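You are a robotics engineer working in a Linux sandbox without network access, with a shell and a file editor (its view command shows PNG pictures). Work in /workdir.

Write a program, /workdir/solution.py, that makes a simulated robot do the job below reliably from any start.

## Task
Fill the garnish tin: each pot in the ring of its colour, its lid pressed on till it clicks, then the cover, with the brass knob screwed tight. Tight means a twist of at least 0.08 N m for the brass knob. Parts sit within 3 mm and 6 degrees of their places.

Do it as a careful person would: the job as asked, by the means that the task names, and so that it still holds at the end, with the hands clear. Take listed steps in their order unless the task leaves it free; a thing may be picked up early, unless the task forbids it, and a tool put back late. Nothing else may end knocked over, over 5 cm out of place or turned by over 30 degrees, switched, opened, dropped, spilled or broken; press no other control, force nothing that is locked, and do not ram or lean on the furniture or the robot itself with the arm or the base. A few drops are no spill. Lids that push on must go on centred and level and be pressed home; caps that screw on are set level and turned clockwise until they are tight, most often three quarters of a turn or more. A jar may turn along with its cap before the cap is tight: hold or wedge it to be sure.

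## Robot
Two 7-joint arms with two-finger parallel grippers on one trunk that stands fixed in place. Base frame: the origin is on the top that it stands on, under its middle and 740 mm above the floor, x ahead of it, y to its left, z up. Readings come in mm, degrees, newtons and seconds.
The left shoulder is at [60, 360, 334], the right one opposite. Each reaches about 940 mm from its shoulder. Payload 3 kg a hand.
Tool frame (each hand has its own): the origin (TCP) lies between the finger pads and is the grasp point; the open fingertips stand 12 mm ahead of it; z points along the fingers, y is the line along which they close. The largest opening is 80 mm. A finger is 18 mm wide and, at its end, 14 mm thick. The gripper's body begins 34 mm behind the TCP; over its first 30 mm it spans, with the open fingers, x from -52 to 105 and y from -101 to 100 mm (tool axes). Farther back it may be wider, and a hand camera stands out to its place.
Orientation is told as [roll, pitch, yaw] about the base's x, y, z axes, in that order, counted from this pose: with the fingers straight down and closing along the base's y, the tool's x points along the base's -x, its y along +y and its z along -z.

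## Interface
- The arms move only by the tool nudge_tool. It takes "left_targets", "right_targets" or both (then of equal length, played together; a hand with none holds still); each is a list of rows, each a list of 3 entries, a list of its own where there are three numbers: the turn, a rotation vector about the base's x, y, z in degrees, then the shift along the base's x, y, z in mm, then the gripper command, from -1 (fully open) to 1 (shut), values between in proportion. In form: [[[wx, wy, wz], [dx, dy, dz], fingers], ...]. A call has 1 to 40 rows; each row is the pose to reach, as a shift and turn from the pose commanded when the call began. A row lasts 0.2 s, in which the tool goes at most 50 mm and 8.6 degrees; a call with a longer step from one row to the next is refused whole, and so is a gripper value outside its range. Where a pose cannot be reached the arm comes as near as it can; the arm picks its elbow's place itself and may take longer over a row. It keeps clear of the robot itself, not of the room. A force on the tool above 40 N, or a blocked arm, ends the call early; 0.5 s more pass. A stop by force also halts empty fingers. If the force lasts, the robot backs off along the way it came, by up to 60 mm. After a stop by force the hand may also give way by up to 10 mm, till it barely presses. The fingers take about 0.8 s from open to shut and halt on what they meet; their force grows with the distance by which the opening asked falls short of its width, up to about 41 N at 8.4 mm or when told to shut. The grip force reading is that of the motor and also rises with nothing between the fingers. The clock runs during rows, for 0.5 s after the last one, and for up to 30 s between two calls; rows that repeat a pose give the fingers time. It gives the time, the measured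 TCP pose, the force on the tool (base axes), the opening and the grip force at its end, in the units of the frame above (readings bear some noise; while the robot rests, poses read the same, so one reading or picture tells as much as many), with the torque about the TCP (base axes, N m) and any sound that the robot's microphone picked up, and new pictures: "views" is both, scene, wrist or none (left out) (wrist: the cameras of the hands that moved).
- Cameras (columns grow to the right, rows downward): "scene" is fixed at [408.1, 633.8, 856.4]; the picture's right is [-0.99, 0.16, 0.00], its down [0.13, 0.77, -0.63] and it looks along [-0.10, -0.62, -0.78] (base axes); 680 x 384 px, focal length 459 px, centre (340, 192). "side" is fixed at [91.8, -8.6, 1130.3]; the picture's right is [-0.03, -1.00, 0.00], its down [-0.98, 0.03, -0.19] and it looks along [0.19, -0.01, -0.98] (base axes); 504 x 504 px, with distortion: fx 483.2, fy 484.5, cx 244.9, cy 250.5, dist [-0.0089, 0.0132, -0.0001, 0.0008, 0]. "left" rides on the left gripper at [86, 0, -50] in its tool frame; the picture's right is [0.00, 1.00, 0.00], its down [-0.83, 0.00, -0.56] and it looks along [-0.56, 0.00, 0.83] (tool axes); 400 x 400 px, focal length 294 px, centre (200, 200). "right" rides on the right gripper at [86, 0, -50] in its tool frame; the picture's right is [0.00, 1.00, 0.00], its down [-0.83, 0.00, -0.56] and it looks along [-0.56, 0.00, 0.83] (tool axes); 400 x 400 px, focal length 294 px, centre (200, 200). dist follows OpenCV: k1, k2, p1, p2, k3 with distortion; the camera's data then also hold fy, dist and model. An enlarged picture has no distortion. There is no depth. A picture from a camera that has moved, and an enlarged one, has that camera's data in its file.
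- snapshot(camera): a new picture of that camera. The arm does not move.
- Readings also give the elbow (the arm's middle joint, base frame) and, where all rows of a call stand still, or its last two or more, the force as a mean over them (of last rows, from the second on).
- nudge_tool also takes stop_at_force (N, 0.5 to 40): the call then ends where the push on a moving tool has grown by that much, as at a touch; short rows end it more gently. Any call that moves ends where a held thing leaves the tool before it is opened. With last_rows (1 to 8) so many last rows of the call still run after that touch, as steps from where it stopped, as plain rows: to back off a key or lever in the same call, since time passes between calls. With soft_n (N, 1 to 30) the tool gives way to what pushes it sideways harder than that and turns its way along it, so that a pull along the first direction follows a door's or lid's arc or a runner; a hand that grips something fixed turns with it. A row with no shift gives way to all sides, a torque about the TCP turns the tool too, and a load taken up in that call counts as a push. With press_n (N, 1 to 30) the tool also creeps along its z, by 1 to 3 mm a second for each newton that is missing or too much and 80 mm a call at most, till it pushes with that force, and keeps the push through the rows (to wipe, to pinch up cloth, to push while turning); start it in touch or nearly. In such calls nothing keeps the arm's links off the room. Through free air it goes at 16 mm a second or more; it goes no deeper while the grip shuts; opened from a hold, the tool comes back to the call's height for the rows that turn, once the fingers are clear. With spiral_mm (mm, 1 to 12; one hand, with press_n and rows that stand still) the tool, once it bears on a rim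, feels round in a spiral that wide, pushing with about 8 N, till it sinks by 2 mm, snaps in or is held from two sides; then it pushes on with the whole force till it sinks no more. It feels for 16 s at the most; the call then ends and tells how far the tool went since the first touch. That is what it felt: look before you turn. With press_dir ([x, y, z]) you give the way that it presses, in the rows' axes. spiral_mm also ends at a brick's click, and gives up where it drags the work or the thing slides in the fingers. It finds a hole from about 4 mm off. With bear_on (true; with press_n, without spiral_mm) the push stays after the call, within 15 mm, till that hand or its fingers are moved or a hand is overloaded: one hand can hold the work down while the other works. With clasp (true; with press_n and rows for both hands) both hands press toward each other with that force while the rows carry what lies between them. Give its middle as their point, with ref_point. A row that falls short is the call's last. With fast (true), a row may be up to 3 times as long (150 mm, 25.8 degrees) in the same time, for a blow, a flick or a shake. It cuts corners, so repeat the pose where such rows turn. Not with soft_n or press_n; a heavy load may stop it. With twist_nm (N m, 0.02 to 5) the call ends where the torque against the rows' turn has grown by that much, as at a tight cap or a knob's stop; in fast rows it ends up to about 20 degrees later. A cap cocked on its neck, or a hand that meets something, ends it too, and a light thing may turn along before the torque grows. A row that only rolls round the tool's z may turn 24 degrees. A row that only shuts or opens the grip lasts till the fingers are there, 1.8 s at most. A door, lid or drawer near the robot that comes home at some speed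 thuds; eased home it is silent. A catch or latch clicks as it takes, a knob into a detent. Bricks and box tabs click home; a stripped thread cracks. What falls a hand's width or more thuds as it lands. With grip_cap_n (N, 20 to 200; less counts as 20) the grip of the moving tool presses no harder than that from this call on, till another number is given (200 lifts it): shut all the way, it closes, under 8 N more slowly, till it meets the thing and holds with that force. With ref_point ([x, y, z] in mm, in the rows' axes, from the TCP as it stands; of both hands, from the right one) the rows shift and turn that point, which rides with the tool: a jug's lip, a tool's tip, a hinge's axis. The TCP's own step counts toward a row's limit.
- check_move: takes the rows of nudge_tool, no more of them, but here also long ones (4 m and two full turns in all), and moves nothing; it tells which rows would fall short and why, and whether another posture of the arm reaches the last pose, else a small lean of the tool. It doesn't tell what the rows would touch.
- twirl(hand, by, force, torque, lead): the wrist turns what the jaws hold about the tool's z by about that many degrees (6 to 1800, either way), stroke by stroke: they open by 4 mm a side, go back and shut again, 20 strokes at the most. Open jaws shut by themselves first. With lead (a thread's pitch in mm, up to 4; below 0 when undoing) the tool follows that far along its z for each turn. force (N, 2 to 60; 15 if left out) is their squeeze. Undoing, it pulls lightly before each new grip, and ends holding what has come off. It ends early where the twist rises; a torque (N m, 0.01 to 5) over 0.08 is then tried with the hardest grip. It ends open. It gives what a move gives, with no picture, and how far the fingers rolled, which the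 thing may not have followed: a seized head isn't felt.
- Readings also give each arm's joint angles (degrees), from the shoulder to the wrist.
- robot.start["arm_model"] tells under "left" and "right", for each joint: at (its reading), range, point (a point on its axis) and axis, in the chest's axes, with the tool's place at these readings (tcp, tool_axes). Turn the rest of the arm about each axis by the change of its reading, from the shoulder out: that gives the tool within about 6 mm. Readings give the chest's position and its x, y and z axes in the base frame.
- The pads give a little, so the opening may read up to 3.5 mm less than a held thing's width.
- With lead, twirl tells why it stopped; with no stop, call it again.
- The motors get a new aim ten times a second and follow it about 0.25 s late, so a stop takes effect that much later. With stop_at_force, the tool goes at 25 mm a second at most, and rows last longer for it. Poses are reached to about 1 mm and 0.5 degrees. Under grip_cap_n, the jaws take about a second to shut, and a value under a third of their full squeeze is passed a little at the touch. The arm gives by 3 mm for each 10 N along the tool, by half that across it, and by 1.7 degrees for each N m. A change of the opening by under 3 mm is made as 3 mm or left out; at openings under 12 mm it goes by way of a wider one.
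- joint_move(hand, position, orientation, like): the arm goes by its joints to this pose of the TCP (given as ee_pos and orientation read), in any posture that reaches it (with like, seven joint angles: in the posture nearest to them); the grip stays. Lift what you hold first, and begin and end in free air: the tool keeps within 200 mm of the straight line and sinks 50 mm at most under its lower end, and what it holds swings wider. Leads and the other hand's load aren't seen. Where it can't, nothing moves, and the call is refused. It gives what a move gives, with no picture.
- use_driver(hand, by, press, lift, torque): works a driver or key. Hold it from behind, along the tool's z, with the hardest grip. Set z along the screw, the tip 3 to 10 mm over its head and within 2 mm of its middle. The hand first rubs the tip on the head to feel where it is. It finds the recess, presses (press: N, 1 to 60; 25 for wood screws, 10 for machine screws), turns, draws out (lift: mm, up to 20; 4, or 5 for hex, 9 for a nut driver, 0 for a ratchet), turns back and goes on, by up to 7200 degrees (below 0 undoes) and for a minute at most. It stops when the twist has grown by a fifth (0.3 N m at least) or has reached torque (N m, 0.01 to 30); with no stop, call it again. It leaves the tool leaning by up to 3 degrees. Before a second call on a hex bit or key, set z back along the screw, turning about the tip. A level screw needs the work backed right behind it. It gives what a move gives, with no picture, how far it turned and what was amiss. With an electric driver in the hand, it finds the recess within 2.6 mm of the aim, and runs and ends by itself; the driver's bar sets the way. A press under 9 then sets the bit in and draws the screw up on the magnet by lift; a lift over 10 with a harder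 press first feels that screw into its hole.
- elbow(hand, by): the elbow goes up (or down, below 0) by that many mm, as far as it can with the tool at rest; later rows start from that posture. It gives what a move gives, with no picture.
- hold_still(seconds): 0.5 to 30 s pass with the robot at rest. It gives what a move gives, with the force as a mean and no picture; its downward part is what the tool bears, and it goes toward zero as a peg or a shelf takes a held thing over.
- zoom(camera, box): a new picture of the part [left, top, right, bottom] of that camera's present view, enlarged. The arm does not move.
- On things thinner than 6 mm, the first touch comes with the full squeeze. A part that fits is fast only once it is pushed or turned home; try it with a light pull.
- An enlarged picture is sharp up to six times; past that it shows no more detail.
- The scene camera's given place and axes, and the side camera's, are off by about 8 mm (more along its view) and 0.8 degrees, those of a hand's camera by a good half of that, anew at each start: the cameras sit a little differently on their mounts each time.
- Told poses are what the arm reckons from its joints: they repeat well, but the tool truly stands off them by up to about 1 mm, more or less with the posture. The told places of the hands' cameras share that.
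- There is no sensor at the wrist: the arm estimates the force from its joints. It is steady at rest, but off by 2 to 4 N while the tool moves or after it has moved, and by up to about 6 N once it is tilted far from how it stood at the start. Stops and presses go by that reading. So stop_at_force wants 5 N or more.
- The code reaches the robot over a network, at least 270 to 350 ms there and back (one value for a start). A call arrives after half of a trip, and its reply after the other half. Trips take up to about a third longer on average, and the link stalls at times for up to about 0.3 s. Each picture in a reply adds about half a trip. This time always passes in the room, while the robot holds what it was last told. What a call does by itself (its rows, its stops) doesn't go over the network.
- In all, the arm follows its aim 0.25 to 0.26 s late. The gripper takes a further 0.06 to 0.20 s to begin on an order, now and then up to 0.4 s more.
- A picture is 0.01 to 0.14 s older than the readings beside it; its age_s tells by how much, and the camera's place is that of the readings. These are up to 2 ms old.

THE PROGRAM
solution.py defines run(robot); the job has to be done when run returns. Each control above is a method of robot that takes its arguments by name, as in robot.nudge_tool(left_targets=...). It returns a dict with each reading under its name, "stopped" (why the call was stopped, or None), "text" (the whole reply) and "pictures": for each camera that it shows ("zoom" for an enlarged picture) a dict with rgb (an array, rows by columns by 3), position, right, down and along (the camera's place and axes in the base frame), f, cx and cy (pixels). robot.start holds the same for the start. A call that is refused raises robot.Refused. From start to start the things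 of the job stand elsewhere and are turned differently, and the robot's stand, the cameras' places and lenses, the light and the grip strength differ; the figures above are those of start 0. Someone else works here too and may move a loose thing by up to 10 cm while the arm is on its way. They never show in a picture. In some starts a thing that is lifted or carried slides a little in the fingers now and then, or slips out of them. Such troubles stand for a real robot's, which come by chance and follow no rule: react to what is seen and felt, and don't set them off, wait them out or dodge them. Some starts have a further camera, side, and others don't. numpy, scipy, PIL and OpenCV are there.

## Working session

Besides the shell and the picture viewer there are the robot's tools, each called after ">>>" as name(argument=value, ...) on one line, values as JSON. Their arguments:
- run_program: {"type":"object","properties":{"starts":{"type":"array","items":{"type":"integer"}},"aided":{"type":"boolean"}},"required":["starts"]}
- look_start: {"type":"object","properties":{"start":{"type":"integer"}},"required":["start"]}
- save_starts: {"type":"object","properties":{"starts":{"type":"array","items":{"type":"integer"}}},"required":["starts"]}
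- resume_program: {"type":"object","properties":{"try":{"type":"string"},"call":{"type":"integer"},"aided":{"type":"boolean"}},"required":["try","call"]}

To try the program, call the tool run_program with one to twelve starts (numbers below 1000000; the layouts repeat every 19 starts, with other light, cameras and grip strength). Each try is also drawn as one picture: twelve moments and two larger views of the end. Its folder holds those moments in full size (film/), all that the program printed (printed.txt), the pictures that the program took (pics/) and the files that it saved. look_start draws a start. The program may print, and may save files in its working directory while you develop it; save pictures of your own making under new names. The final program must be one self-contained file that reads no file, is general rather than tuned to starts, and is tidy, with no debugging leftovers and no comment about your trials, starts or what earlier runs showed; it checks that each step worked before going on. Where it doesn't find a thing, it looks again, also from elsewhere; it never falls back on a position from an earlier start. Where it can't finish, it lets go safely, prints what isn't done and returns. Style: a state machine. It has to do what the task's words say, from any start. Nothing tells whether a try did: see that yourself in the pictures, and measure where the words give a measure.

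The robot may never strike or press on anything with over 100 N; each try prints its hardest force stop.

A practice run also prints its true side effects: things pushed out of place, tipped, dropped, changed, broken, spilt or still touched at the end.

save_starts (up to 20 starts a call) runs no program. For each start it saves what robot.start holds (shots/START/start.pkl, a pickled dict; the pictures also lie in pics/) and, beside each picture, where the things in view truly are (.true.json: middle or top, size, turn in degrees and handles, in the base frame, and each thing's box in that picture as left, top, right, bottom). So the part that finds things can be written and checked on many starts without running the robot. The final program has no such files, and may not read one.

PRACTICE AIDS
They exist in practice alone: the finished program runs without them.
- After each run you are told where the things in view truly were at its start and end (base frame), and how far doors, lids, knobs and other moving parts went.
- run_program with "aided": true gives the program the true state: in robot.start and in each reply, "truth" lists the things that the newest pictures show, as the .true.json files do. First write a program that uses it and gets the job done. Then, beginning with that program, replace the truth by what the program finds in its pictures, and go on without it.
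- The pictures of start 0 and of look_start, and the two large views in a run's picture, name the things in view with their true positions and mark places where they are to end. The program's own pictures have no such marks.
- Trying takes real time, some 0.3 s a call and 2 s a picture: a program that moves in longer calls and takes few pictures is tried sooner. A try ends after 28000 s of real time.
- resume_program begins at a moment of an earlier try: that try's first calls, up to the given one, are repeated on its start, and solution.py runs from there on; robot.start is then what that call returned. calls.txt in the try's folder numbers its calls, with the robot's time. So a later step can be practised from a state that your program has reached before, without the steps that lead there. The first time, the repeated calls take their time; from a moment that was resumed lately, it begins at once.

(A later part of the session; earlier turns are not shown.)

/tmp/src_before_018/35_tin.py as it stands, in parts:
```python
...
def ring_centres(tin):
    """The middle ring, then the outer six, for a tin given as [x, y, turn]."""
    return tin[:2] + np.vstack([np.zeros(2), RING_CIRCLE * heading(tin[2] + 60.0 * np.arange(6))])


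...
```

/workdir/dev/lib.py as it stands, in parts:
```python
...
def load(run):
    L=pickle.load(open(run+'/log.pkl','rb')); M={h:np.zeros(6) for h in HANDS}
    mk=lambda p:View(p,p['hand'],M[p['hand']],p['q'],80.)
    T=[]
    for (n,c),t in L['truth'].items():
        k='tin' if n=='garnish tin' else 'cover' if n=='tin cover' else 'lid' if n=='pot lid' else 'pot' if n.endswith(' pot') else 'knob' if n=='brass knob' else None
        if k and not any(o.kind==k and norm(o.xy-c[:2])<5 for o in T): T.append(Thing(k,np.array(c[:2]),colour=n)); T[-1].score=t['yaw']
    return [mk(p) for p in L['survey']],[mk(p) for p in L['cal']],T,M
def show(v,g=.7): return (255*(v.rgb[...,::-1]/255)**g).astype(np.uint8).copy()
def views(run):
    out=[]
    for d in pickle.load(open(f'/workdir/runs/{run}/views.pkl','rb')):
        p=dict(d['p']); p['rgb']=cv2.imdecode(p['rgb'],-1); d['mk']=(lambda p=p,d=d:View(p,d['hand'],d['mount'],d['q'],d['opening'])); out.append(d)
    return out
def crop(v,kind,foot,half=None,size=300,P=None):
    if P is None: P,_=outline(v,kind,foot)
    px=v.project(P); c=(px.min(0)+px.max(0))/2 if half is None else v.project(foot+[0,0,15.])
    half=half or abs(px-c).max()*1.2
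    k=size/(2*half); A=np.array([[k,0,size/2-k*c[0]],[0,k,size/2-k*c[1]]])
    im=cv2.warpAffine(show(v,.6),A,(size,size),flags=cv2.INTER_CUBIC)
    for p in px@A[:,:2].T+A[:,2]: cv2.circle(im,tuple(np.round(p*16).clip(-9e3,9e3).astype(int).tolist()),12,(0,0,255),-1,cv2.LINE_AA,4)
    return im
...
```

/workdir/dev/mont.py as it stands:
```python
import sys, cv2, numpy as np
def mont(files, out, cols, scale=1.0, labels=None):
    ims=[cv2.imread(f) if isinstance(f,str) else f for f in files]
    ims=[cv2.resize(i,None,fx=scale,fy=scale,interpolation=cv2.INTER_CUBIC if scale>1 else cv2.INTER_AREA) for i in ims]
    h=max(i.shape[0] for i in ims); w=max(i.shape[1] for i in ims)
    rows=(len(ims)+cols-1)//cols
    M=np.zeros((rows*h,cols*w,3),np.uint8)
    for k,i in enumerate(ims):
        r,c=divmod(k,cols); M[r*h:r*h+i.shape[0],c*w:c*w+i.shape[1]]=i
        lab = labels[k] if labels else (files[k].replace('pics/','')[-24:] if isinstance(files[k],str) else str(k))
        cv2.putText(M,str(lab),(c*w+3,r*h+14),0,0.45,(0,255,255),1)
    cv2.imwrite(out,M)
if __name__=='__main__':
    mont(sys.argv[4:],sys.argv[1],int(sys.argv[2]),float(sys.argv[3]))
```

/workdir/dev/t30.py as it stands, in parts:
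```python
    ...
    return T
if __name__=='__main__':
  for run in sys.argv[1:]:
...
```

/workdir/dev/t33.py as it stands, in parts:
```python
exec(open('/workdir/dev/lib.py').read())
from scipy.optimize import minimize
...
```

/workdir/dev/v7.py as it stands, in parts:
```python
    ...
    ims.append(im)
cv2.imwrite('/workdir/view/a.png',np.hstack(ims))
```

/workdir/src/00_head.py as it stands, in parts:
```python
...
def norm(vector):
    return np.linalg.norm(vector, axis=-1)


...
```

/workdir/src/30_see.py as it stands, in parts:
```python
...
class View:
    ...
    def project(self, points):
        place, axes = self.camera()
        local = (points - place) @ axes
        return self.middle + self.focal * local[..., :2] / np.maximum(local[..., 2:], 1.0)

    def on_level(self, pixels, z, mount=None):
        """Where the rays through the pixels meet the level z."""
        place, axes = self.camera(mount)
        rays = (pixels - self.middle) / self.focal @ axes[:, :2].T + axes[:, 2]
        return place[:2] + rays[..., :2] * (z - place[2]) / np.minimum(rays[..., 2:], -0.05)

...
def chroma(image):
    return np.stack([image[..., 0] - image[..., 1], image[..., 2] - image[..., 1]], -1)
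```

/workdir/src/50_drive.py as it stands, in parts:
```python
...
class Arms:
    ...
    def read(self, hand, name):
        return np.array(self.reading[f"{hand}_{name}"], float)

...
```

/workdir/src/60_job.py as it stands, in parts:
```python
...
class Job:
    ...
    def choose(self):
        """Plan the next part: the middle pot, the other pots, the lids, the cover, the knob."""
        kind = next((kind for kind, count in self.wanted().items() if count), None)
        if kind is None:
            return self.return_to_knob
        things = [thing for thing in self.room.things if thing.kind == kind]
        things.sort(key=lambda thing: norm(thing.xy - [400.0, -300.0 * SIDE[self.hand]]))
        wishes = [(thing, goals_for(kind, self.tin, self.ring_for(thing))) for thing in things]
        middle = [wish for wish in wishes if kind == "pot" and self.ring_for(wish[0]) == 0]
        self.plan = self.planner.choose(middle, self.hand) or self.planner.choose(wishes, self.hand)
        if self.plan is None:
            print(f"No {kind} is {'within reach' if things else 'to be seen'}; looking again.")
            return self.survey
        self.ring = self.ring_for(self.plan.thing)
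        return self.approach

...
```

>>> run_program(starts=[1,3,4,5,6,8,9,10], aided=true)

```text
start 1: the program ran to its end; ended at 713 s after 348 calls; force stops 0; side effects: none; picture: runs/022_start1/film.png
truly, at the start (base frame, mm): garnish tin middle [354.0, 90.0, 30.0], turned -87.0 degrees; candied fruit pot middle [191.0, -280.0, 18.0], turned 133.0 degrees; pistachio pot middle [500.0, -278.0, 18.0], turned 155.0 degrees; coconut pot middle [454.0, -83.0, 18.0], turned -100.0 degrees; raisin pot middle [565.0, -179.0, 18.0], turned 137.0 degrees; cashew pot middle [430.0, -172.0, 18.0], turned -96.0 degrees; almond pot middle [314.0, -254.0, 18.0], turned -94.0 degrees; rose petal pot middle [276.0, -325.0, 18.0], turned -2.0 degrees; tin cover middle [403.0, 325.0, 18.0], turned -90.0 degrees; pot lid middle [154.0, 239.0, 10.0], turned 148.0 degrees; pot lid middle [175.0, 118.0, 10.0], turned -51.0 degrees; pot lid middle [224.0, 452.0, 10.0], turned -172.0 degrees; pot lid middle [246.0, 328.0, 10.0], turned 77.0 degrees; pot lid middle [258.0, -73.0, 10.0], turned 154.0 degrees; pot lid middle [116.0, -46.0, 10.0], turned -161.0 degrees; pot lid middle [120.0, -167.0, 10.0], turned 77.0 degrees
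truly, at the end (base frame, mm): garnish tin middle [354.0, 90.0, 30.0], turned -87.0 degrees; candied fruit pot middle [355.0, 90.0, 22.0], turned 120.0 degrees; pistachio pot middle [475.0, 130.0, 24.0], turned 114.0 degrees; coconut pot middle [413.0, 60.0, 22.0], turned -127.0 degrees; raisin pot middle [409.0, 130.0, 28.0], turned 78.0 degrees; cashew pot middle [351.0, 156.0, 22.0], turned -4.0 degrees; almond pot middle [300.0, 121.0, 28.0], turned 164.0 degrees; rose petal pot middle [367.0, -295.0, 24.0], turned 45.0 degrees; tin cover middle [403.0, 325.0, 18.0], turned -90.0 degrees; pot lid middle [154.0, 239.0, 10.0], turned 148.0 degrees; pot lid middle [116.0, 122.0, 10.0], turned -65.0 degrees; pot lid middle [224.0, 452.0, 10.0], turned -172.0 degrees; pot lid middle [246.0, 328.0, 10.0], turned 77.0 degrees; pot lid middle [173.0, -131.0, 12.0], turned 72.0 degrees; pot lid middle [116.0, -46.0, 10.0], turned -161.0 degrees; pot lid middle [120.0, -167.0, 10.0], turned 77.0 degrees
Not done: 1 knob, tightening the knob.

start 3: the program ran to its end; ended at 625 s after 316 calls; force stops 0; side effects: none; picture: runs/022_start3/film.png
truly, at the start (base frame, mm): garnish tin middle [338.0, 85.0, 30.0], turned -100.0 degrees; candied fruit pot middle [43.0, -146.0, 18.0], turned 105.0 degrees; pistachio pot middle [471.0, -233.0, 18.0], turned 68.0 degrees; coconut pot middle [299.0, -317.0, 18.0], turned 2.0 degrees; raisin pot middle [458.0, -136.0, 18.0], turned -80.0 degrees; cashew pot middle [556.0, -324.0, 18.0], turned -126.0 degrees; almond pot middle [609.0, -221.0, 18.0], turned -5.0 degrees; rose petal pot middle [465.0, -331.0, 18.0], turned -8.0 degrees; tin cover middle [346.0, 367.0, 18.0], turned -90.0 degrees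; pot lid middle [189.0, 279.0, 10.0], turned -104.0 degrees; pot lid middle [187.0, 426.0, 10.0], turned -30.0 degrees; pot lid middle [103.0, 102.0, 10.0], turned -6.0 degrees; pot lid middle [348.0, -236.0, 10.0], turned 173.0 degrees; pot lid middle [378.0, -152.0, 10.0], turned 67.0 degrees; pot lid middle [112.0, -62.0, 10.0], turned 92.0 degrees; pot lid middle [214.0, -171.0, 10.0], turned 145.0 degrees
truly, at the end (base frame, mm): garnish tin middle [338.0, 85.0, 30.0], turned -100.0 degrees; candied fruit pot middle [50.0, -144.0, 18.0], turned 108.0 degrees; pistachio pot middle [413.0, -207.0, 18.0], turned 94.0 degrees; coconut pot middle [296.0, 40.0, 28.0], turned -38.0 degrees; raisin pot middle [338.0, 84.0, 22.0], turned -67.0 degrees; cashew pot middle [552.0, -360.0, 24.0], turned -138.0 degrees; almond pot middle [600.0, -283.0, 18.0], turned 5.0 degrees; rose petal pot middle [312.0, 156.0, 32.0], turned 29.0 degrees; tin cover middle [346.0, 367.0, 18.0], turned -90.0 degrees; pot lid middle [189.0, 279.0, 10.0], turned -104.0 degrees; pot lid middle [187.0, 426.0, 10.0], turned -30.0 degrees; pot lid middle [103.0, 102.0, 10.0], turned -6.0 degrees; pot lid middle [605.0, -229.0, 10.0], turned 5.0 degrees; pot lid middle [405.0, -194.0, 42.0], turned 93.0 degrees; pot lid middle [112.0, -62.0, 10.0], turned 92.0 degrees; pot lid middle [214.0, -171.0, 10.0], turned 145.0 degrees
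Trouble: the left hand did not arrive (stopped in row 4 (left hand): the held thing left the tool; the commanded pose is now the measured one).
Not done: 1 knob, tightening the knob.

start 4: the program ran to its end; ended at 720 s after 308 calls; force stops 0; side effects: none; picture: runs/022_start4/film.png
truly, at the start (base frame, mm): garnish tin middle [413.0, -28.0, 30.0], turned -94.0 degrees; candied fruit pot middle [229.0, 62.0, 18.0], turned -13.0 degrees; pistachio pot middle [387.0, -468.0, 18.0], turned -35.0 degrees; coconut pot middle [451.0, -280.0, 18.0], turned -115.0 degrees; raisin pot middle [622.0, -331.0, 18.0], turned 156.0 degrees; cashew pot middle [438.0, -371.0, 18.0], turned 163.0 degrees; almond pot middle [251.0, -247.0, 18.0], turned 71.0 degrees; rose petal pot middle [394.0, -194.0, 18.0], turned -168.0 degrees; tin cover middle [403.0, 206.0, 18.0], turned -87.0 degrees; pot lid middle [40.0, 185.0, 10.0], turned -66.0 degrees; pot lid middle [211.0, 148.0, 10.0], turned 71.0 degrees; pot lid middle [119.0, 100.0, 10.0], turned 86.0 degrees; pot lid middle [141.0, -8.0, 10.0], turned 156.0 degrees; pot lid middle [200.0, -112.0, 10.0], turned -57.0 degrees; pot lid middle [67.0, -197.0, 10.0], turned -89.0 degrees; pot lid middle [150.0, -254.0, 10.0], turned 49.0 degrees
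truly, at the end (base frame, mm): garnish tin middle [413.0, -28.0, 30.0], turned -94.0 degrees; candied fruit pot middle [413.0, -28.0, 22.0], turned -17.0 degrees; pistachio pot middle [307.0, -369.0, 18.0], turned 138.0 degrees; coconut pot middle [495.0, -277.0, 18.0], turned -117.0 degrees; raisin pot middle [346.0, -55.0, 30.0], turned 107.0 degrees; cashew pot middle [417.0, 39.0, 22.0], turned 144.0 degrees; almond pot middle [409.0, -94.0, 22.0], turned 58.0 degrees; rose petal pot middle [402.0, -41.0, 58.0], turned -82.0 degrees; tin cover middle [403.0, 206.0, 18.0], turned -87.0 degrees; pot lid middle [40.0, 185.0, 10.0], turned -66.0 degrees; pot lid middle [211.0, 152.0, 10.0], turned 70.0 degrees; pot lid middle [119.0, 100.0, 10.0], turned 86.0 degrees; pot lid middle [141.0, -8.0, 10.0], turned 156.0 degrees; pot lid middle [263.0, -93.0, 10.0], turned -112.0 degrees; pot lid middle [67.0, -197.0, 10.0], turned -89.0 degrees; pot lid middle [150.0, -254.0, 10.0], turned 49.0 degrees
Not done: 1 knob, tightening the knob.

start 5: the program ran to its end; ended at 1013 s after 507 calls; force stops 0; side effects: none; picture: runs/022_start5/film.png
truly, at the start (base frame, mm): garnish tin middle [411.0, -112.0, 30.0], turned -95.0 degrees; candied fruit pot middle [228.0, -117.0, 18.0], turned 161.0 degrees; pistachio pot middle [267.0, -371.0, 18.0], turned -76.0 degrees; coconut pot middle [314.0, -288.0, 18.0], turned -26.0 degrees; raisin pot middle [474.0, -366.0, 18.0], turned -36.0 degrees; cashew pot middle [448.0, -458.0, 18.0], turned 134.0 degrees; almond pot middle [224.0, -455.0, 18.0], turned -66.0 degrees; rose petal pot middle [585.0, -466.0, 18.0], turned -170.0 degrees; tin cover middle [348.0, 167.0, 18.0], turned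 97.0 degrees; pot lid middle [116.0, 186.0, 10.0], turned 120.0 degrees; pot lid middle [172.0, 64.0, 10.0], turned -94.0 degrees; pot lid middle [235.0, -37.0, 10.0], turned 83.0 degrees; pot lid middle [101.0, -138.0, 10.0], turned 95.0 degrees; pot lid middle [134.0, -52.0, 10.0], turned -4.0 degrees; pot lid middle [215.0, -288.0, 10.0], turned 73.0 degrees; pot lid middle [338.0, -497.0, 10.0], turned 118.0 degrees
truly, at the end (base frame, mm): garnish tin middle [411.0, -113.0, 30.0], turned -95.0 degrees; candied fruit pot middle [410.0, -112.0, 22.0], turned 154.0 degrees; pistachio pot middle [405.0, -178.0, 22.0], turned -97.0 degrees; coconut pot middle [465.0, -150.0, 22.0], turned 104.0 degrees; raisin pot middle [471.0, -84.0, 22.0], turned -40.0 degrees; cashew pot middle [417.0, -46.0, 22.0], turned 160.0 degrees; almond pot middle [357.0, -75.0, 22.0], turned -41.0 degrees; rose petal pot middle [350.0, -141.0, 22.0], turned 156.0 degrees; tin cover middle [349.0, -240.0, 53.0], turned 76.0 degrees; pot lid middle [471.0, -84.0, 44.0], turned 57.0 degrees; pot lid middle [370.0, -112.0, 52.0], turned -164.0 degrees; pot lid middle [410.0, -112.0, 44.0], turned 105.0 degrees; pot lid middle [417.0, -46.0, 44.0], turned 76.0 degrees; pot lid middle [282.0, -142.0, 10.0], turned 3.0 degrees; pot lid middle [460.0, -163.0, 46.0], turned 81.0 degrees; pot lid middle [379.0, -130.0, 60.0], turned -146.0 degrees
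Not done: 1 knob, tightening the knob.

start 6: the program ran to its end; ended at 1016 s after 495 calls; force stops 0; side effects: none; picture: runs/022_start6/film.png
truly, at the start (base frame, mm): garnish tin middle [379.0, 61.0, 30.0], turned -91.0 degrees; candied fruit pot middle [266.0, -92.0, 18.0], turned -118.0 degrees; pistachio pot middle [570.0, -163.0, 18.0], turned -139.0 degrees; coconut pot middle [379.0, -109.0, 18.0], turned -15.0 degrees; raisin pot middle [460.0, -93.0, 18.0], turned -80.0 degrees; cashew pot middle [371.0, -200.0, 18.0], turned -79.0 degrees; almond pot middle [459.0, -245.0, 18.0], turned 39.0 degrees; rose petal pot middle [243.0, -332.0, 18.0], turned -155.0 degrees; tin cover middle [416.0, 368.0, 18.0], turned -89.0 degrees; pot lid middle [211.0, 225.0, 10.0], turned -166.0 degrees; pot lid middle [221.0, 318.0, 10.0], turned -100.0 degrees; pot lid middle [142.0, -37.0, 10.0], turned -114.0 degrees; pot lid middle [228.0, 141.0, 10.0], turned -166.0 degrees; pot lid middle [139.0, -125.0, 10.0], turned -89.0 degrees; pot lid middle [115.0, -212.0, 10.0], turned 21.0 degrees; pot lid middle [234.0, -198.0, 10.0], turned -58.0 degrees
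truly, at the end (base frame, mm): garnish tin middle [380.0, 61.0, 30.0], turned -91.0 degrees; candied fruit pot middle [380.0, 62.0, 22.0], turned -166.0 degrees; pistachio pot middle [380.0, -6.0, 22.0], turned 69.0 degrees; coconut pot middle [437.0, 26.0, 22.0], turned -166.0 degrees; raisin pot middle [438.0, 92.0, 22.0], turned 159.0 degrees; cashew pot middle [382.0, 127.0, 22.0], turned -126.0 degrees; almond pot middle [324.0, 95.0, 22.0], turned 82.0 degrees; rose petal pot middle [323.0, 29.0, 22.0], turned 66.0 degrees; tin cover middle [382.0, -5.0, 73.0], turned -152.0 degrees; pot lid middle [380.0, 62.0, 44.0], turned 163.0 degrees; pot lid middle [406.0, 41.0, 39.0], turned 48.0 degrees; pot lid middle [324.0, 18.0, 47.0], turned -68.0 degrees; pot lid middle [382.0, 127.0, 44.0], turned 132.0 degrees; pot lid middle [361.0, 57.0, 51.0], turned -41.0 degrees; pot lid middle [367.0, 113.0, 51.0], turned 14.0 degrees; pot lid middle [438.0, 92.0, 44.0], turned -59.0 degrees
Not done: 1 knob, tightening the knob.

start 8: the program ran to its end; ended at 672 s after 345 calls; force stops 0; side effects: none; picture: runs/022_start8/film.png
truly, at the start (base frame, mm): garnish tin middle [388.0, 63.0, 30.0], turned -169.0 degrees; candied fruit pot middle [410.0, -284.0, 18.0], turned 8.0 degrees; pistachio pot middle [270.0, -362.0, 18.0], turned 157.0 degrees; coconut pot middle [484.0, -130.0, 18.0], turned 129.0 degrees; raisin pot middle [584.0, -223.0, 18.0], turned -24.0 degrees; cashew pot middle [434.0, -392.0, 18.0], turned 102.0 degrees; almond pot middle [531.0, -321.0, 18.0], turned 158.0 degrees; rose petal pot middle [223.0, -232.0, 18.0], turned -81.0 degrees; tin cover middle [420.0, 329.0, 18.0], turned -92.0 degrees;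 pot lid middle [254.0, 397.0, 10.0], turned 159.0 degrees; pot lid middle [214.0, 10.0, 10.0], turned 129.0 degrees; pot lid middle [167.0, 190.0, 10.0], turned -92.0 degrees; pot lid middle [122.0, -75.0, 10.0], turned 73.0 degrees; pot lid middle [253.0, 297.0, 10.0], turned -33.0 degrees; pot lid middle [233.0, -112.0, 10.0], turned -12.0 degrees; pot lid middle [77.0, -194.0, 10.0], turned -135.0 degrees
truly, at the end (base frame, mm): garnish tin middle [388.0, 63.0, 30.0], turned -169.0 degrees; candied fruit pot middle [389.0, 62.0, 22.0], turned -25.0 degrees; pistachio pot middle [406.0, -357.0, 18.0], turned -55.0 degrees; coconut pot middle [316.0, 51.0, 61.0], turned 111.0 degrees; raisin pot middle [608.0, -307.0, 24.0], turned 16.0 degrees; cashew pot middle [454.0, 75.0, 22.0], turned 37.0 degrees; almond pot middle [320.0, 83.0, 28.0], turned 13.0 degrees; rose petal pot middle [333.0, 15.0, 33.0], turned -43.0 degrees; tin cover middle [420.0, 329.0, 18.0], turned -92.0 degrees; pot lid middle [254.0, 397.0, 10.0], turned 159.0 degrees; pot lid middle [214.0, 10.0, 10.0], turned 129.0 degrees; pot lid middle [167.0, 190.0, 10.0], turned -92.0 degrees; pot lid middle [122.0, -75.0, 10.0], turned 73.0 degrees; pot lid middle [270.0, 293.0, 10.0], turned -33.0 degrees; pot lid middle [261.0, -111.0, 10.0], turned 173.0 degrees; pot lid middle [77.0, -194.0, 10.0], turned -135.0 degrees
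Not done: 1 knob, tightening the knob.

start 9: the program ran to its end; ended at 1030 s after 491 calls; force stops 0; side effects: none; picture: runs/022_start9/film.png
truly, at the start (base frame, mm): garnish tin middle [392.0, -25.0, 30.0], turned -105.0 degrees; candied fruit pot middle [209.0, -337.0, 18.0], turned -49.0 degrees; pistachio pot middle [449.0, -368.0, 18.0], turned 21.0 degrees; coconut pot middle [647.0, -273.0, 18.0], turned -65.0 degrees; raisin pot middle [334.0, -347.0, 18.0], turned 125.0 degrees; cashew pot middle [486.0, -237.0, 18.0], turned -122.0 degrees; almond pot middle [401.0, -470.0, 18.0], turned 81.0 degrees; rose petal pot middle [340.0, -238.0, 18.0], turned -95.0 degrees; tin cover middle [389.0, 268.0, 18.0], turned -84.0 degrees; pot lid middle [85.0, 196.0, 10.0], turned 145.0 degrees; pot lid middle [207.0, 240.0, 10.0], turned -41.0 degrees; pot lid middle [210.0, 91.0, 10.0], turned 125.0 degrees; pot lid middle [110.0, 47.0, 10.0], turned -95.0 degrees; pot lid middle [229.0, -243.0, 10.0], turned 68.0 degrees; pot lid middle [156.0, -66.0, 10.0], turned 142.0 degrees; pot lid middle [95.0, -169.0, 10.0], turned -177.0 degrees
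truly, at the end (base frame, mm): garnish tin middle [395.0, -24.0, 30.0], turned -105.0 degrees; candied fruit pot middle [395.0, -24.0, 22.0], turned 11.0 degrees; pistachio pot middle [378.0, -88.0, 22.0], turned 142.0 degrees; coconut pot middle [442.0, -70.0, 22.0], turned -93.0 degrees; raisin pot middle [459.0, -6.0, 22.0], turned -73.0 degrees; cashew pot middle [413.0, 40.0, 22.0], turned -95.0 degrees; almond pot middle [349.0, 23.0, 22.0], turned 66.0 degrees; rose petal pot middle [331.0, -41.0, 22.0], turned -110.0 degrees; tin cover middle [424.0, -46.0, 75.0], turned -114.0 degrees; pot lid middle [492.0, 148.0, 10.0], turned 133.0 degrees; pot lid middle [459.0, -6.0, 44.0], turned -101.0 degrees; pot lid middle [388.0, 49.0, 54.0], turned 105.0 degrees; pot lid middle [407.0, -95.0, 33.0], turned -107.0 degrees; pot lid middle [395.0, -24.0, 44.0], turned 84.0 degrees; pot lid middle [367.0, -74.0, 50.0], turned 159.0 degrees; pot lid middle [413.0, 40.0, 44.0], turned -134.0 degrees
Not done: 1 knob, tightening the knob.

start 10: the program ran to its end; ended at 642 s after 314 calls; force stops 0; side effects: none; picture: runs/022_start10/film.png
truly, at the start (base frame, mm): garnish tin middle [408.0, -33.0, 30.0], turned -94.0 degrees; candied fruit pot middle [536.0, -395.0, 18.0], turned 142.0 degrees; pistachio pot middle [226.0, -351.0, 18.0], turned 50.0 degrees; coconut pot middle [467.0, -213.0, 18.0], turned -101.0 degrees; raisin pot middle [278.0, -196.0, 18.0], turned -9.0 degrees; cashew pot middle [468.0, -296.0, 18.0], turned 147.0 degrees; almond pot middle [360.0, -310.0, 18.0], turned -107.0 degrees; rose petal pot middle [115.0, -231.0, 18.0], turned -166.0 degrees; tin cover middle [405.0, 264.0, 18.0], turned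 -177.0 degrees; pot lid middle [173.0, 63.0, 10.0], turned 71.0 degrees; pot lid middle [245.0, 162.0, 10.0], turned 80.0 degrees; pot lid middle [86.0, 170.0, 10.0], turned -138.0 degrees; pot lid middle [101.0, -145.0, 10.0], turned 137.0 degrees; pot lid middle [162.0, -27.0, 10.0], turned 178.0 degrees; pot lid middle [219.0, -108.0, 10.0], turned 78.0 degrees; pot lid middle [193.0, -202.0, 10.0], turned 87.0 degrees
truly, at the end (base frame, mm): garnish tin middle [408.0, -33.0, 30.0], turned -94.0 degrees; candied fruit pot middle [408.0, -32.0, 22.0], turned 77.0 degrees; pistachio pot middle [346.0, -219.0, 18.0], turned 116.0 degrees; coconut pot middle [351.0, -66.0, 28.0], turned -76.0 degrees; raisin pot middle [401.0, -82.0, 28.0], turned 16.0 degrees; cashew pot middle [413.0, 33.0, 22.0], turned 114.0 degrees; almond pot middle [353.0, 4.0, 22.0], turned 39.0 degrees; rose petal pot middle [115.0, -231.0, 18.0], turned -165.0 degrees; tin cover middle [405.0, 264.0, 18.0], turned -177.0 degrees; pot lid middle [173.0, 63.0, 10.0], turned 71.0 degrees; pot lid middle [258.0, 186.0, 10.0], turned 53.0 degrees; pot lid middle [86.0, 170.0, 10.0], turned -138.0 degrees; pot lid middle [101.0, -145.0, 10.0], turned 137.0 degrees; pot lid middle [162.0, -27.0, 10.0], turned 178.0 degrees; pot lid middle [219.0, -108.0, 10.0], turned 78.0 degrees; pot lid middle [148.0, -208.0, 27.0], turned 82.0 degrees
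Trouble: the left hand did not arrive (stopped in row 4 (left hand): the held thing left the tool; the commanded pose is now the measured one).
Trouble: something lies where the pot was to be put down.
Not done: 1 knob, tightening the knob.
```

```bash
cd /workdir; tail -5 runs/022_start1/log.txt | cut -c1-200; python3 - <<'E'
import pickle,glob
import numpy as np
for d in sorted(glob.glob('/workdir/runs/022_*')):
    D=pickle.load(open(d+'/drops.pkl','rb')); V=pickle.load(open(d+'/views.pkl','rb'))
    print(d)
    for i,x in enumerate(D):
        T=[t for k in x['views'] for t in V[k]['full'] if t['name'].split()[-1]==x['kind'] and np.hypot(*(np.array(t['centre'][:2])-x['at']))<150]
        U={tuple(t['centre']):t for t in T}
        print('  ',i,x['kind'],x['colour'],x['where'],x['at'].round(),len(x['views']),[(t['name'].split()[0],t['centre'],t['tilt']) for t in U.values() if t['tilt']>2 or x['kind'] in('knob','cover')])
print(V[D[0]['views'][0]]['full'][:3])
E
```

```text
    347 view 85 
DROP knob  table [ 419.8 -264.5]
FINISH [602s]
    348 nudge r  t713 [ 420.  -249.3  249.7  -89.8   -0.2] F [-3. -1.  0.] Mz -0.11 op 79.6 q [-21 -29  39 155  23  51  89]  
END 603
/workdir/runs/022_start1
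   0 pot blue tin [330. 135.] 4 [('almond', [300.0, 121.0, 28.0], 90)]
   1 pot purple tin [379. 146.] 4 [('raisin', [409.0, 130.0, 28.0], 90), ('almond', [300.0, 121.0, 28.0], 90)]
   2 pot green tin [453. 128.] 4 [('pistachio', [475.0, 130.0, 24.0], 90), ('raisin', [409.0, 130.0, 28.0], 90)]
   3 pot pink table [ 301. -231.] 4 [('rose', [367.0, -295.0, 24.0], 90)]
   4 lid  table [176. 119.] 4 []
   5 lid  table [260. -71.] 4 [('pot', [173.0, -131.0, 12.0], 152)]
   6 knob  table [ 420. -264.] 4 []
/workdir/runs/022_start10
   0 pot white tin [316. -12.] 4 [('coconut', [351.0, -66.0, 28.0], 90)]
   1 pot purple tin [400. -83.] 4 [('coconut', [351.0, -66.0, 28.0], 90)]
   2 lid  table [245. 162.] 4 [('pot', [258.0, 186.0, 10.0], 180)]
   3 lid  table [ 193. -201.] 2 [('pot', [148.0, -208.0, 27.0], 47)]
   4 knob  table [ 400. -450.] 4 []
/workdir/runs/022_start3
   0 pot purple tin [287.  33.] 4 []
   1 pot pink tin [310. 176.] 4 [('raisin', [338.0, 84.0, 22.0], 180), ('rose', [312.0, 156.0, 32.0], 81)]
   2 pot white tin [296.  40.] 4 [('raisin', [338.0, 84.0, 22.0], 180), ('rose', [312.0, 156.0, 32.0], 81)]
   3 pot green table [ 474. -231.] 4 [('pistachio', [413.0, -207.0, 18.0], 180)]
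   4 pot yellow table [ 557. -324.] 4 [('cashew', [555.0, -353.0, 24.0], 90)]
   5 pot blue table [ 611. -320.] 4 [('cashew', [550.0, -359.0, 24.0], 90)]
   6 lid  table [ 362. -230.] 4 [('pot', [416.0, -318.0, 10.0], 180)]
   7 lid  table [ 381. -150.] 4 [('pot', [405.0, -194.0, 42.0], 15)]
   8 knob  table [ 381. -349.] 4 []
/workdir/runs/022_start4
   0 pot pink tin [402. -42.] 4 []
   1 pot blue tin [412. -92.] 4 []
   2 pot purple tin [375. -76.] 4 [('raisin', [346.0, -55.0, 30.0], 78)]
   3 pot green table [ 398. -470.] 4 [('pistachio', [307.0, -369.0, 18.0], 180)]
   4 pot white table [ 451. -278.] 4 []
   5 lid  table [ 201. -109.] 4 []
   6 lid  table [212. 150.] 4 []
   7 knob  table [ 367. -262.] 4 []
/workdir/runs/022_start5
   0 lid  tin [ 375. -112.] 4 [('pot', [370.0, -112.0, 52.0], 4)]
   1 lid  tin [ 318. -120.] 4 [('pot', [370.0, -112.0, 52.0], 4)]
   2 lid  tin [ 460. -157.] 4 [('pot', [370.0, -112.0, 52.0], 4), ('pot', [460.0, -163.0, 46.0], 14)]
   3 lid  tin [ 378. -115.] 4 [('pot', [370.0, -112.0, 52.0], 4), ('pot', [460.0, -163.0, 46.0], 14), ('pot', [379.0, -130.0, 60.0], 25)]
   4 cover  tin [ 378. -190.] 4 [('tin', [349.0, -240.0, 53.0], 20)]
   5 knob  tin [ 318. -139.] 4 []
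/workdir/runs/022_start6
   0 lid  tin [361.  52.] 4 [('pot', [361.0, 51.0, 57.0], 16)]
   1 lid  tin [317.  14.] 4 [('pot', [319.0, 20.0, 59.0], 29), ('pot', [361.0, 51.0, 57.0], 16)]
   2 lid  tin [404.  58.] 4 [('pot', [406.0, 41.0, 39.0], 79), ('pot', [319.0, 20.0, 59.0], 29), ('pot', [360.0, 52.0, 57.0], 16)]
   3 lid  tin [372. 108.] 4 [('pot', [406.0, 41.0, 39.0], 79), ('pot', [319.0, 20.0, 59.0], 29), ('pot', [360.0, 52.0, 57.0], 16), ('pot', [367.0, 113.0, 51.0], 28)]
   4 cover  tin [381.  -0.] 4 [('tin', [382.0, -5.0, 73.0], 8)]
   5 knob  tin [351.  29.] 4 []
/workdir/runs/022_start8
   0 pot blue tin [363.  81.] 4 [('almond', [320.0, 83.0, 28.0], 180)]
   1 pot pink tin [370.  44.] 4 [('almond', [320.0, 83.0, 28.0], 180), ('rose', [332.0, 17.0, 33.0], 93)]
   2 pot white tin [299.  57.] 4 [('coconut', [316.0, 51.0, 61.0], 36), ('almond', [320.0, 83.0, 28.0], 180), ('rose', [333.0, 15.0, 33.0], 95)]
   3 pot purple table [ 585. -224.] 4 [('raisin', [608.0, -307.0, 24.0], 90)]
   4 pot green table [ 320. -260.] 4 [('pistachio', [406.0, -357.0, 18.0], 180)]
   5 lid  table [271. 291.] 2 []
   6 lid  table [ 236. -112.] 4 [('pot', [261.0, -111.0, 10.0], 180)]
   7 knob  table [350. -87.] 4 []
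/workdir/runs/022_start9
   0 lid  tin [388.  41.] 4 [('pot', [387.0, 49.0, 55.0], 30)]
   1 lid  tin [369. -71.] 4 [('pot', [387.0, 49.0, 55.0], 30)]
   2 lid  tin [451.  54.] 4 [('pot', [487.0, 116.0, 10.0], 180), ('pot', [387.0, 49.0, 55.0], 30)]
   3 lid  tin [386. -93.] 4 [('pot', [387.0, 49.0, 55.0], 30), ('pot', [407.0, -95.0, 33.0], 66)]
   4 cover  tin [422. -46.] 4 [('tin', [424.0, -46.0, 75.0], 6)]
   5 knob  tin [412. -16.] 4 []
[{'name': 'garnish tin', 'centre': [395.0, -24.0, 30.0], 'size': [200.0, 200.0, 60.0], 'yaw': -105.0, 'tilt': 0, 'foot_top_z': [0.0, 60.0]}, {'name': 'candied fruit pot', 'centre': [395.0, -24.0, 22.0], 'size': [48.0, 48.0, 36.0], 'yaw': 11.0, 'tilt': 0, 'foot_top_z': [4.0, 40.0]}, {'name': 'pistachio pot', 'centre': [378.0, -88.0, 22.0], 'size': [48.0, 48.0, 36.0], 'yaw': 142.0, 'tilt': 0, 'foot_top_z': [4.0, 40.0]}]
```

```bash
cd /workdir; cat > dev/drops.py <<'E'
exec(open('/workdir/dev/lib.py').read())
NAME={'red':'candied','green':'pistachio','white':'coconut','purple':'raisin','yellow':'cashew','blue':'almond','pink':'rose'}
def drops(pattern='022_*'):
    out=[]
    for d in sorted(glob.glob('/workdir/runs/'+pattern)):
        if not os.path.exists(d+'/drops.pkl'): continue
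        D=pickle.load(open(d+'/drops.pkl','rb')); V=views(d.split('/')[-1]); before=[]
        for i,x in enumerate(D):
            T={tuple(t['centre']):t for k in x['views'] for t in V[k]['full'] if t['name'].split()[-1]==x['kind'] and (x['kind']!='pot' or t['name'].startswith(NAME[x['colour']]))}
            T=list(T.values())
            if x['kind']=='lid':
                known=[np.r_[xy,10] for k,xy,c in x['things'] if k=='lid']+[np.r_[p,44] for p,s in zip(ring_centres(x['tin']),x['shown']) if s=='lid']+before
                T=[t for t in T if all(norm(t['centre']-k)>4.5 for k in known)]
            t=min(T,key=lambda t:norm(t['centre'][:2]-x['at'])) if T else None
            x['before']=[o for o in out if o['run']==d]
            if t and x['kind']=='lid': before.append(np.array(t['centre']))
            x.update(t=t,run=d,name=f"{d.split('start')[-1]}.{i}",V=[V[k] for k in x['views']]); out.append(x)
    return out
if __name__=='__main__':
    D=[x for x in drops() if x['kind'] in sys.argv[1].split(',')]; ims=[]
    for x in D:
        t=x['t']; c=np.array(t['centre']) if t else np.r_[x['at'],20.]
        print(x['name'],x['colour'],x['where'],t and (t['centre'],t['tilt'],round(norm(c[:2]-x['at']))),end=' | ')
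        vs=[d['mk']() for d in x['V']]; vs.sort(key=lambda v:norm(v.project(c)-[200,180]))
        for v in vs[:2]:
            im=crop(v,'pot',c-[0,0,15],half=(60 if t and x['kind']!='cover' else 170),size=200,P=c[None]); cv2.putText(im,x['name'],(2,12),0,.45,(0,255,255)); ims.append(im)
    while len(ims)%8: ims.append(ims[0]*0)
    cv2.imwrite('/workdir/view/a.png',np.vstack([np.hstack(ims[i:i+8]) for i in range(0,len(ims),8)]))
E
python3 dev/drops.py pot; cp view/a.png view/b.png; echo; python3 dev/drops.py lid,knob,cover
```

```text
1.0 blue tin ([300.0, 121.0, 28.0], 90, 33) | 1.1 purple tin ([409.0, 130.0, 28.0], 90, 34) | 1.2 green tin ([475.0, 130.0, 24.0], 90, 22) | 1.3 pink table ([367.0, -295.0, 24.0], 90, 92) | 10.0 white tin ([351.0, -66.0, 28.0], 90, 64) | 10.1 purple tin ([401.0, -82.0, 28.0], 0, 1) | 3.0 purple tin None | 3.1 pink tin ([312.0, 156.0, 32.0], 81, 20) | 3.2 white tin ([296.0, 40.0, 28.0], 0, 0) | 3.3 green table ([413.0, -207.0, 18.0], 180, 65) | 3.4 yellow table ([555.0, -353.0, 24.0], 90, 29) | 3.5 blue table ([600.0, -283.0, 18.0], 0, 38) | 4.0 pink tin ([402.0, -41.0, 58.0], 0, 1) | 4.1 blue tin ([408.0, -93.0, 22.0], 0, 4) | 4.2 purple tin ([346.0, -55.0, 30.0], 78, 36) | 4.3 green table ([307.0, -369.0, 18.0], 180, 136) | 4.4 white table ([495.0, -277.0, 18.0], 0, 44) | 8.0 blue tin ([320.0, 83.0, 28.0], 180, 43) | 8.1 pink tin ([332.0, 17.0, 33.0], 93, 47) | 8.2 white tin ([316.0, 51.0, 61.0], 36, 18) | 8.3 purple table ([608.0, -307.0, 24.0], 90, 87) | 8.4 green table ([406.0, -357.0, 18.0], 180, 130) | 
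1.4  table ([116.0, 122.0, 10.0], 0, 60) | 1.5  table ([173.0, -131.0, 12.0], 152, 106) | 1.6  table None | 10.2  table ([258.0, 186.0, 10.0], 180, 27) | 10.3  table ([148.0, -208.0, 27.0], 47, 45) | 10.4  table None | 3.6  table ([416.0, -318.0, 10.0], 180, 104) | 3.7  table ([405.0, -194.0, 42.0], 15, 50) | 3.8  table None | 4.5  table ([263.0, -93.0, 10.0], 0, 64) | 4.6  table ([211.0, 152.0, 10.0], 0, 3) | 4.7  table None | 5.0  tin ([370.0, -112.0, 52.0], 4, 5) | 5.1  tin ([317.0, -119.0, 70.0], 0, 1) | 5.2  tin ([460.0, -163.0, 46.0], 14, 6) | 5.3  tin ([379.0, -130.0, 60.0], 25, 15) | 5.4  tin ([349.0, -240.0, 53.0], 20, 58) | 5.5  tin None | 6.0  tin ([361.0, 51.0, 57.0], 16, 1) | 6.1  tin ([319.0, 20.0, 59.0], 29, 6) | 6.2  tin ([406.0, 41.0, 39.0], 79, 17) | 6.3  tin ([367.0, 113.0, 51.0], 28, 7) | 6.4  tin ([382.0, -5.0, 73.0], 8, 5) | 6.5  tin None | 8.5  table ([270.0, 293.0, 10.0], 0, 2) | 8.6  table ([261.0, -111.0, 10.0], 180, 26) | 8.7  table None | 9.0  tin ([387.0, 49.0, 55.0], 30, 8) | 9.1  tin ([366.0, -74.0, 50.0], 0, 4) | 9.2  tin ([487.0, 116.0, 10.0], 180, 72) | 9.3  tin ([407.0, -95.0, 33.0], 66, 21) | 9.4  tin ([424.0, -46.0, 75.0], 6, 2) | 9.5  tin None | 
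```

View /workdir/view/b.png

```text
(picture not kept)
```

View /workdir/view/a.png

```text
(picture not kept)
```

```bash
cd /workdir; cat > dev/v8.py <<'E'
exec(open('/workdir/dev/drops.py').read().split("if __name__")[0])
D=[x for x in drops() if x['kind']=='knob']; ims=[]
for x in D:
    n=0
    for d in x['V']:
        v=d['mk'](); hue=cv2.GaussianBlur(chroma(v.image),(0,0),1.)
        m=((hue[...,0]-hue[...,1]>0.45)&(abs(hue[...,0])<.45)).astype(np.float32); b=cv2.GaussianBlur(m,(0,0),8)
        i,j=np.unravel_index(b.argmax(),b.shape)
        if b.max()>.6 and n<3:
            n+=1; k=200/70; A=np.array([[k,0,100-k*j],[0,k,100-k*i]]); im=cv2.warpAffine(show(v),A,(200,200),flags=cv2.INTER_CUBIC); cv2.putText(im,x['name']+str(v.on_level(np.array([j,i]),13.).round()),(2,12),0,.4,(0,255,255)); ims.append(im)
V=views('020_start53')
for d in V:
    if d['kind']=='knob' and d['state'] in('approach','grasp'):
        ims.append(crop(d['mk'](),'knob',np.r_[d['xy'],0],size=200))
while len(ims)%8: ims.append(ims[0]*0)
cv2.imwrite('/workdir/view/a.png',np.vstack([np.hstack(ims[i:i+8]) for i in range(0,len(ims),8)]))
E
python3 dev/v8.py
```

```text
(no output)
```

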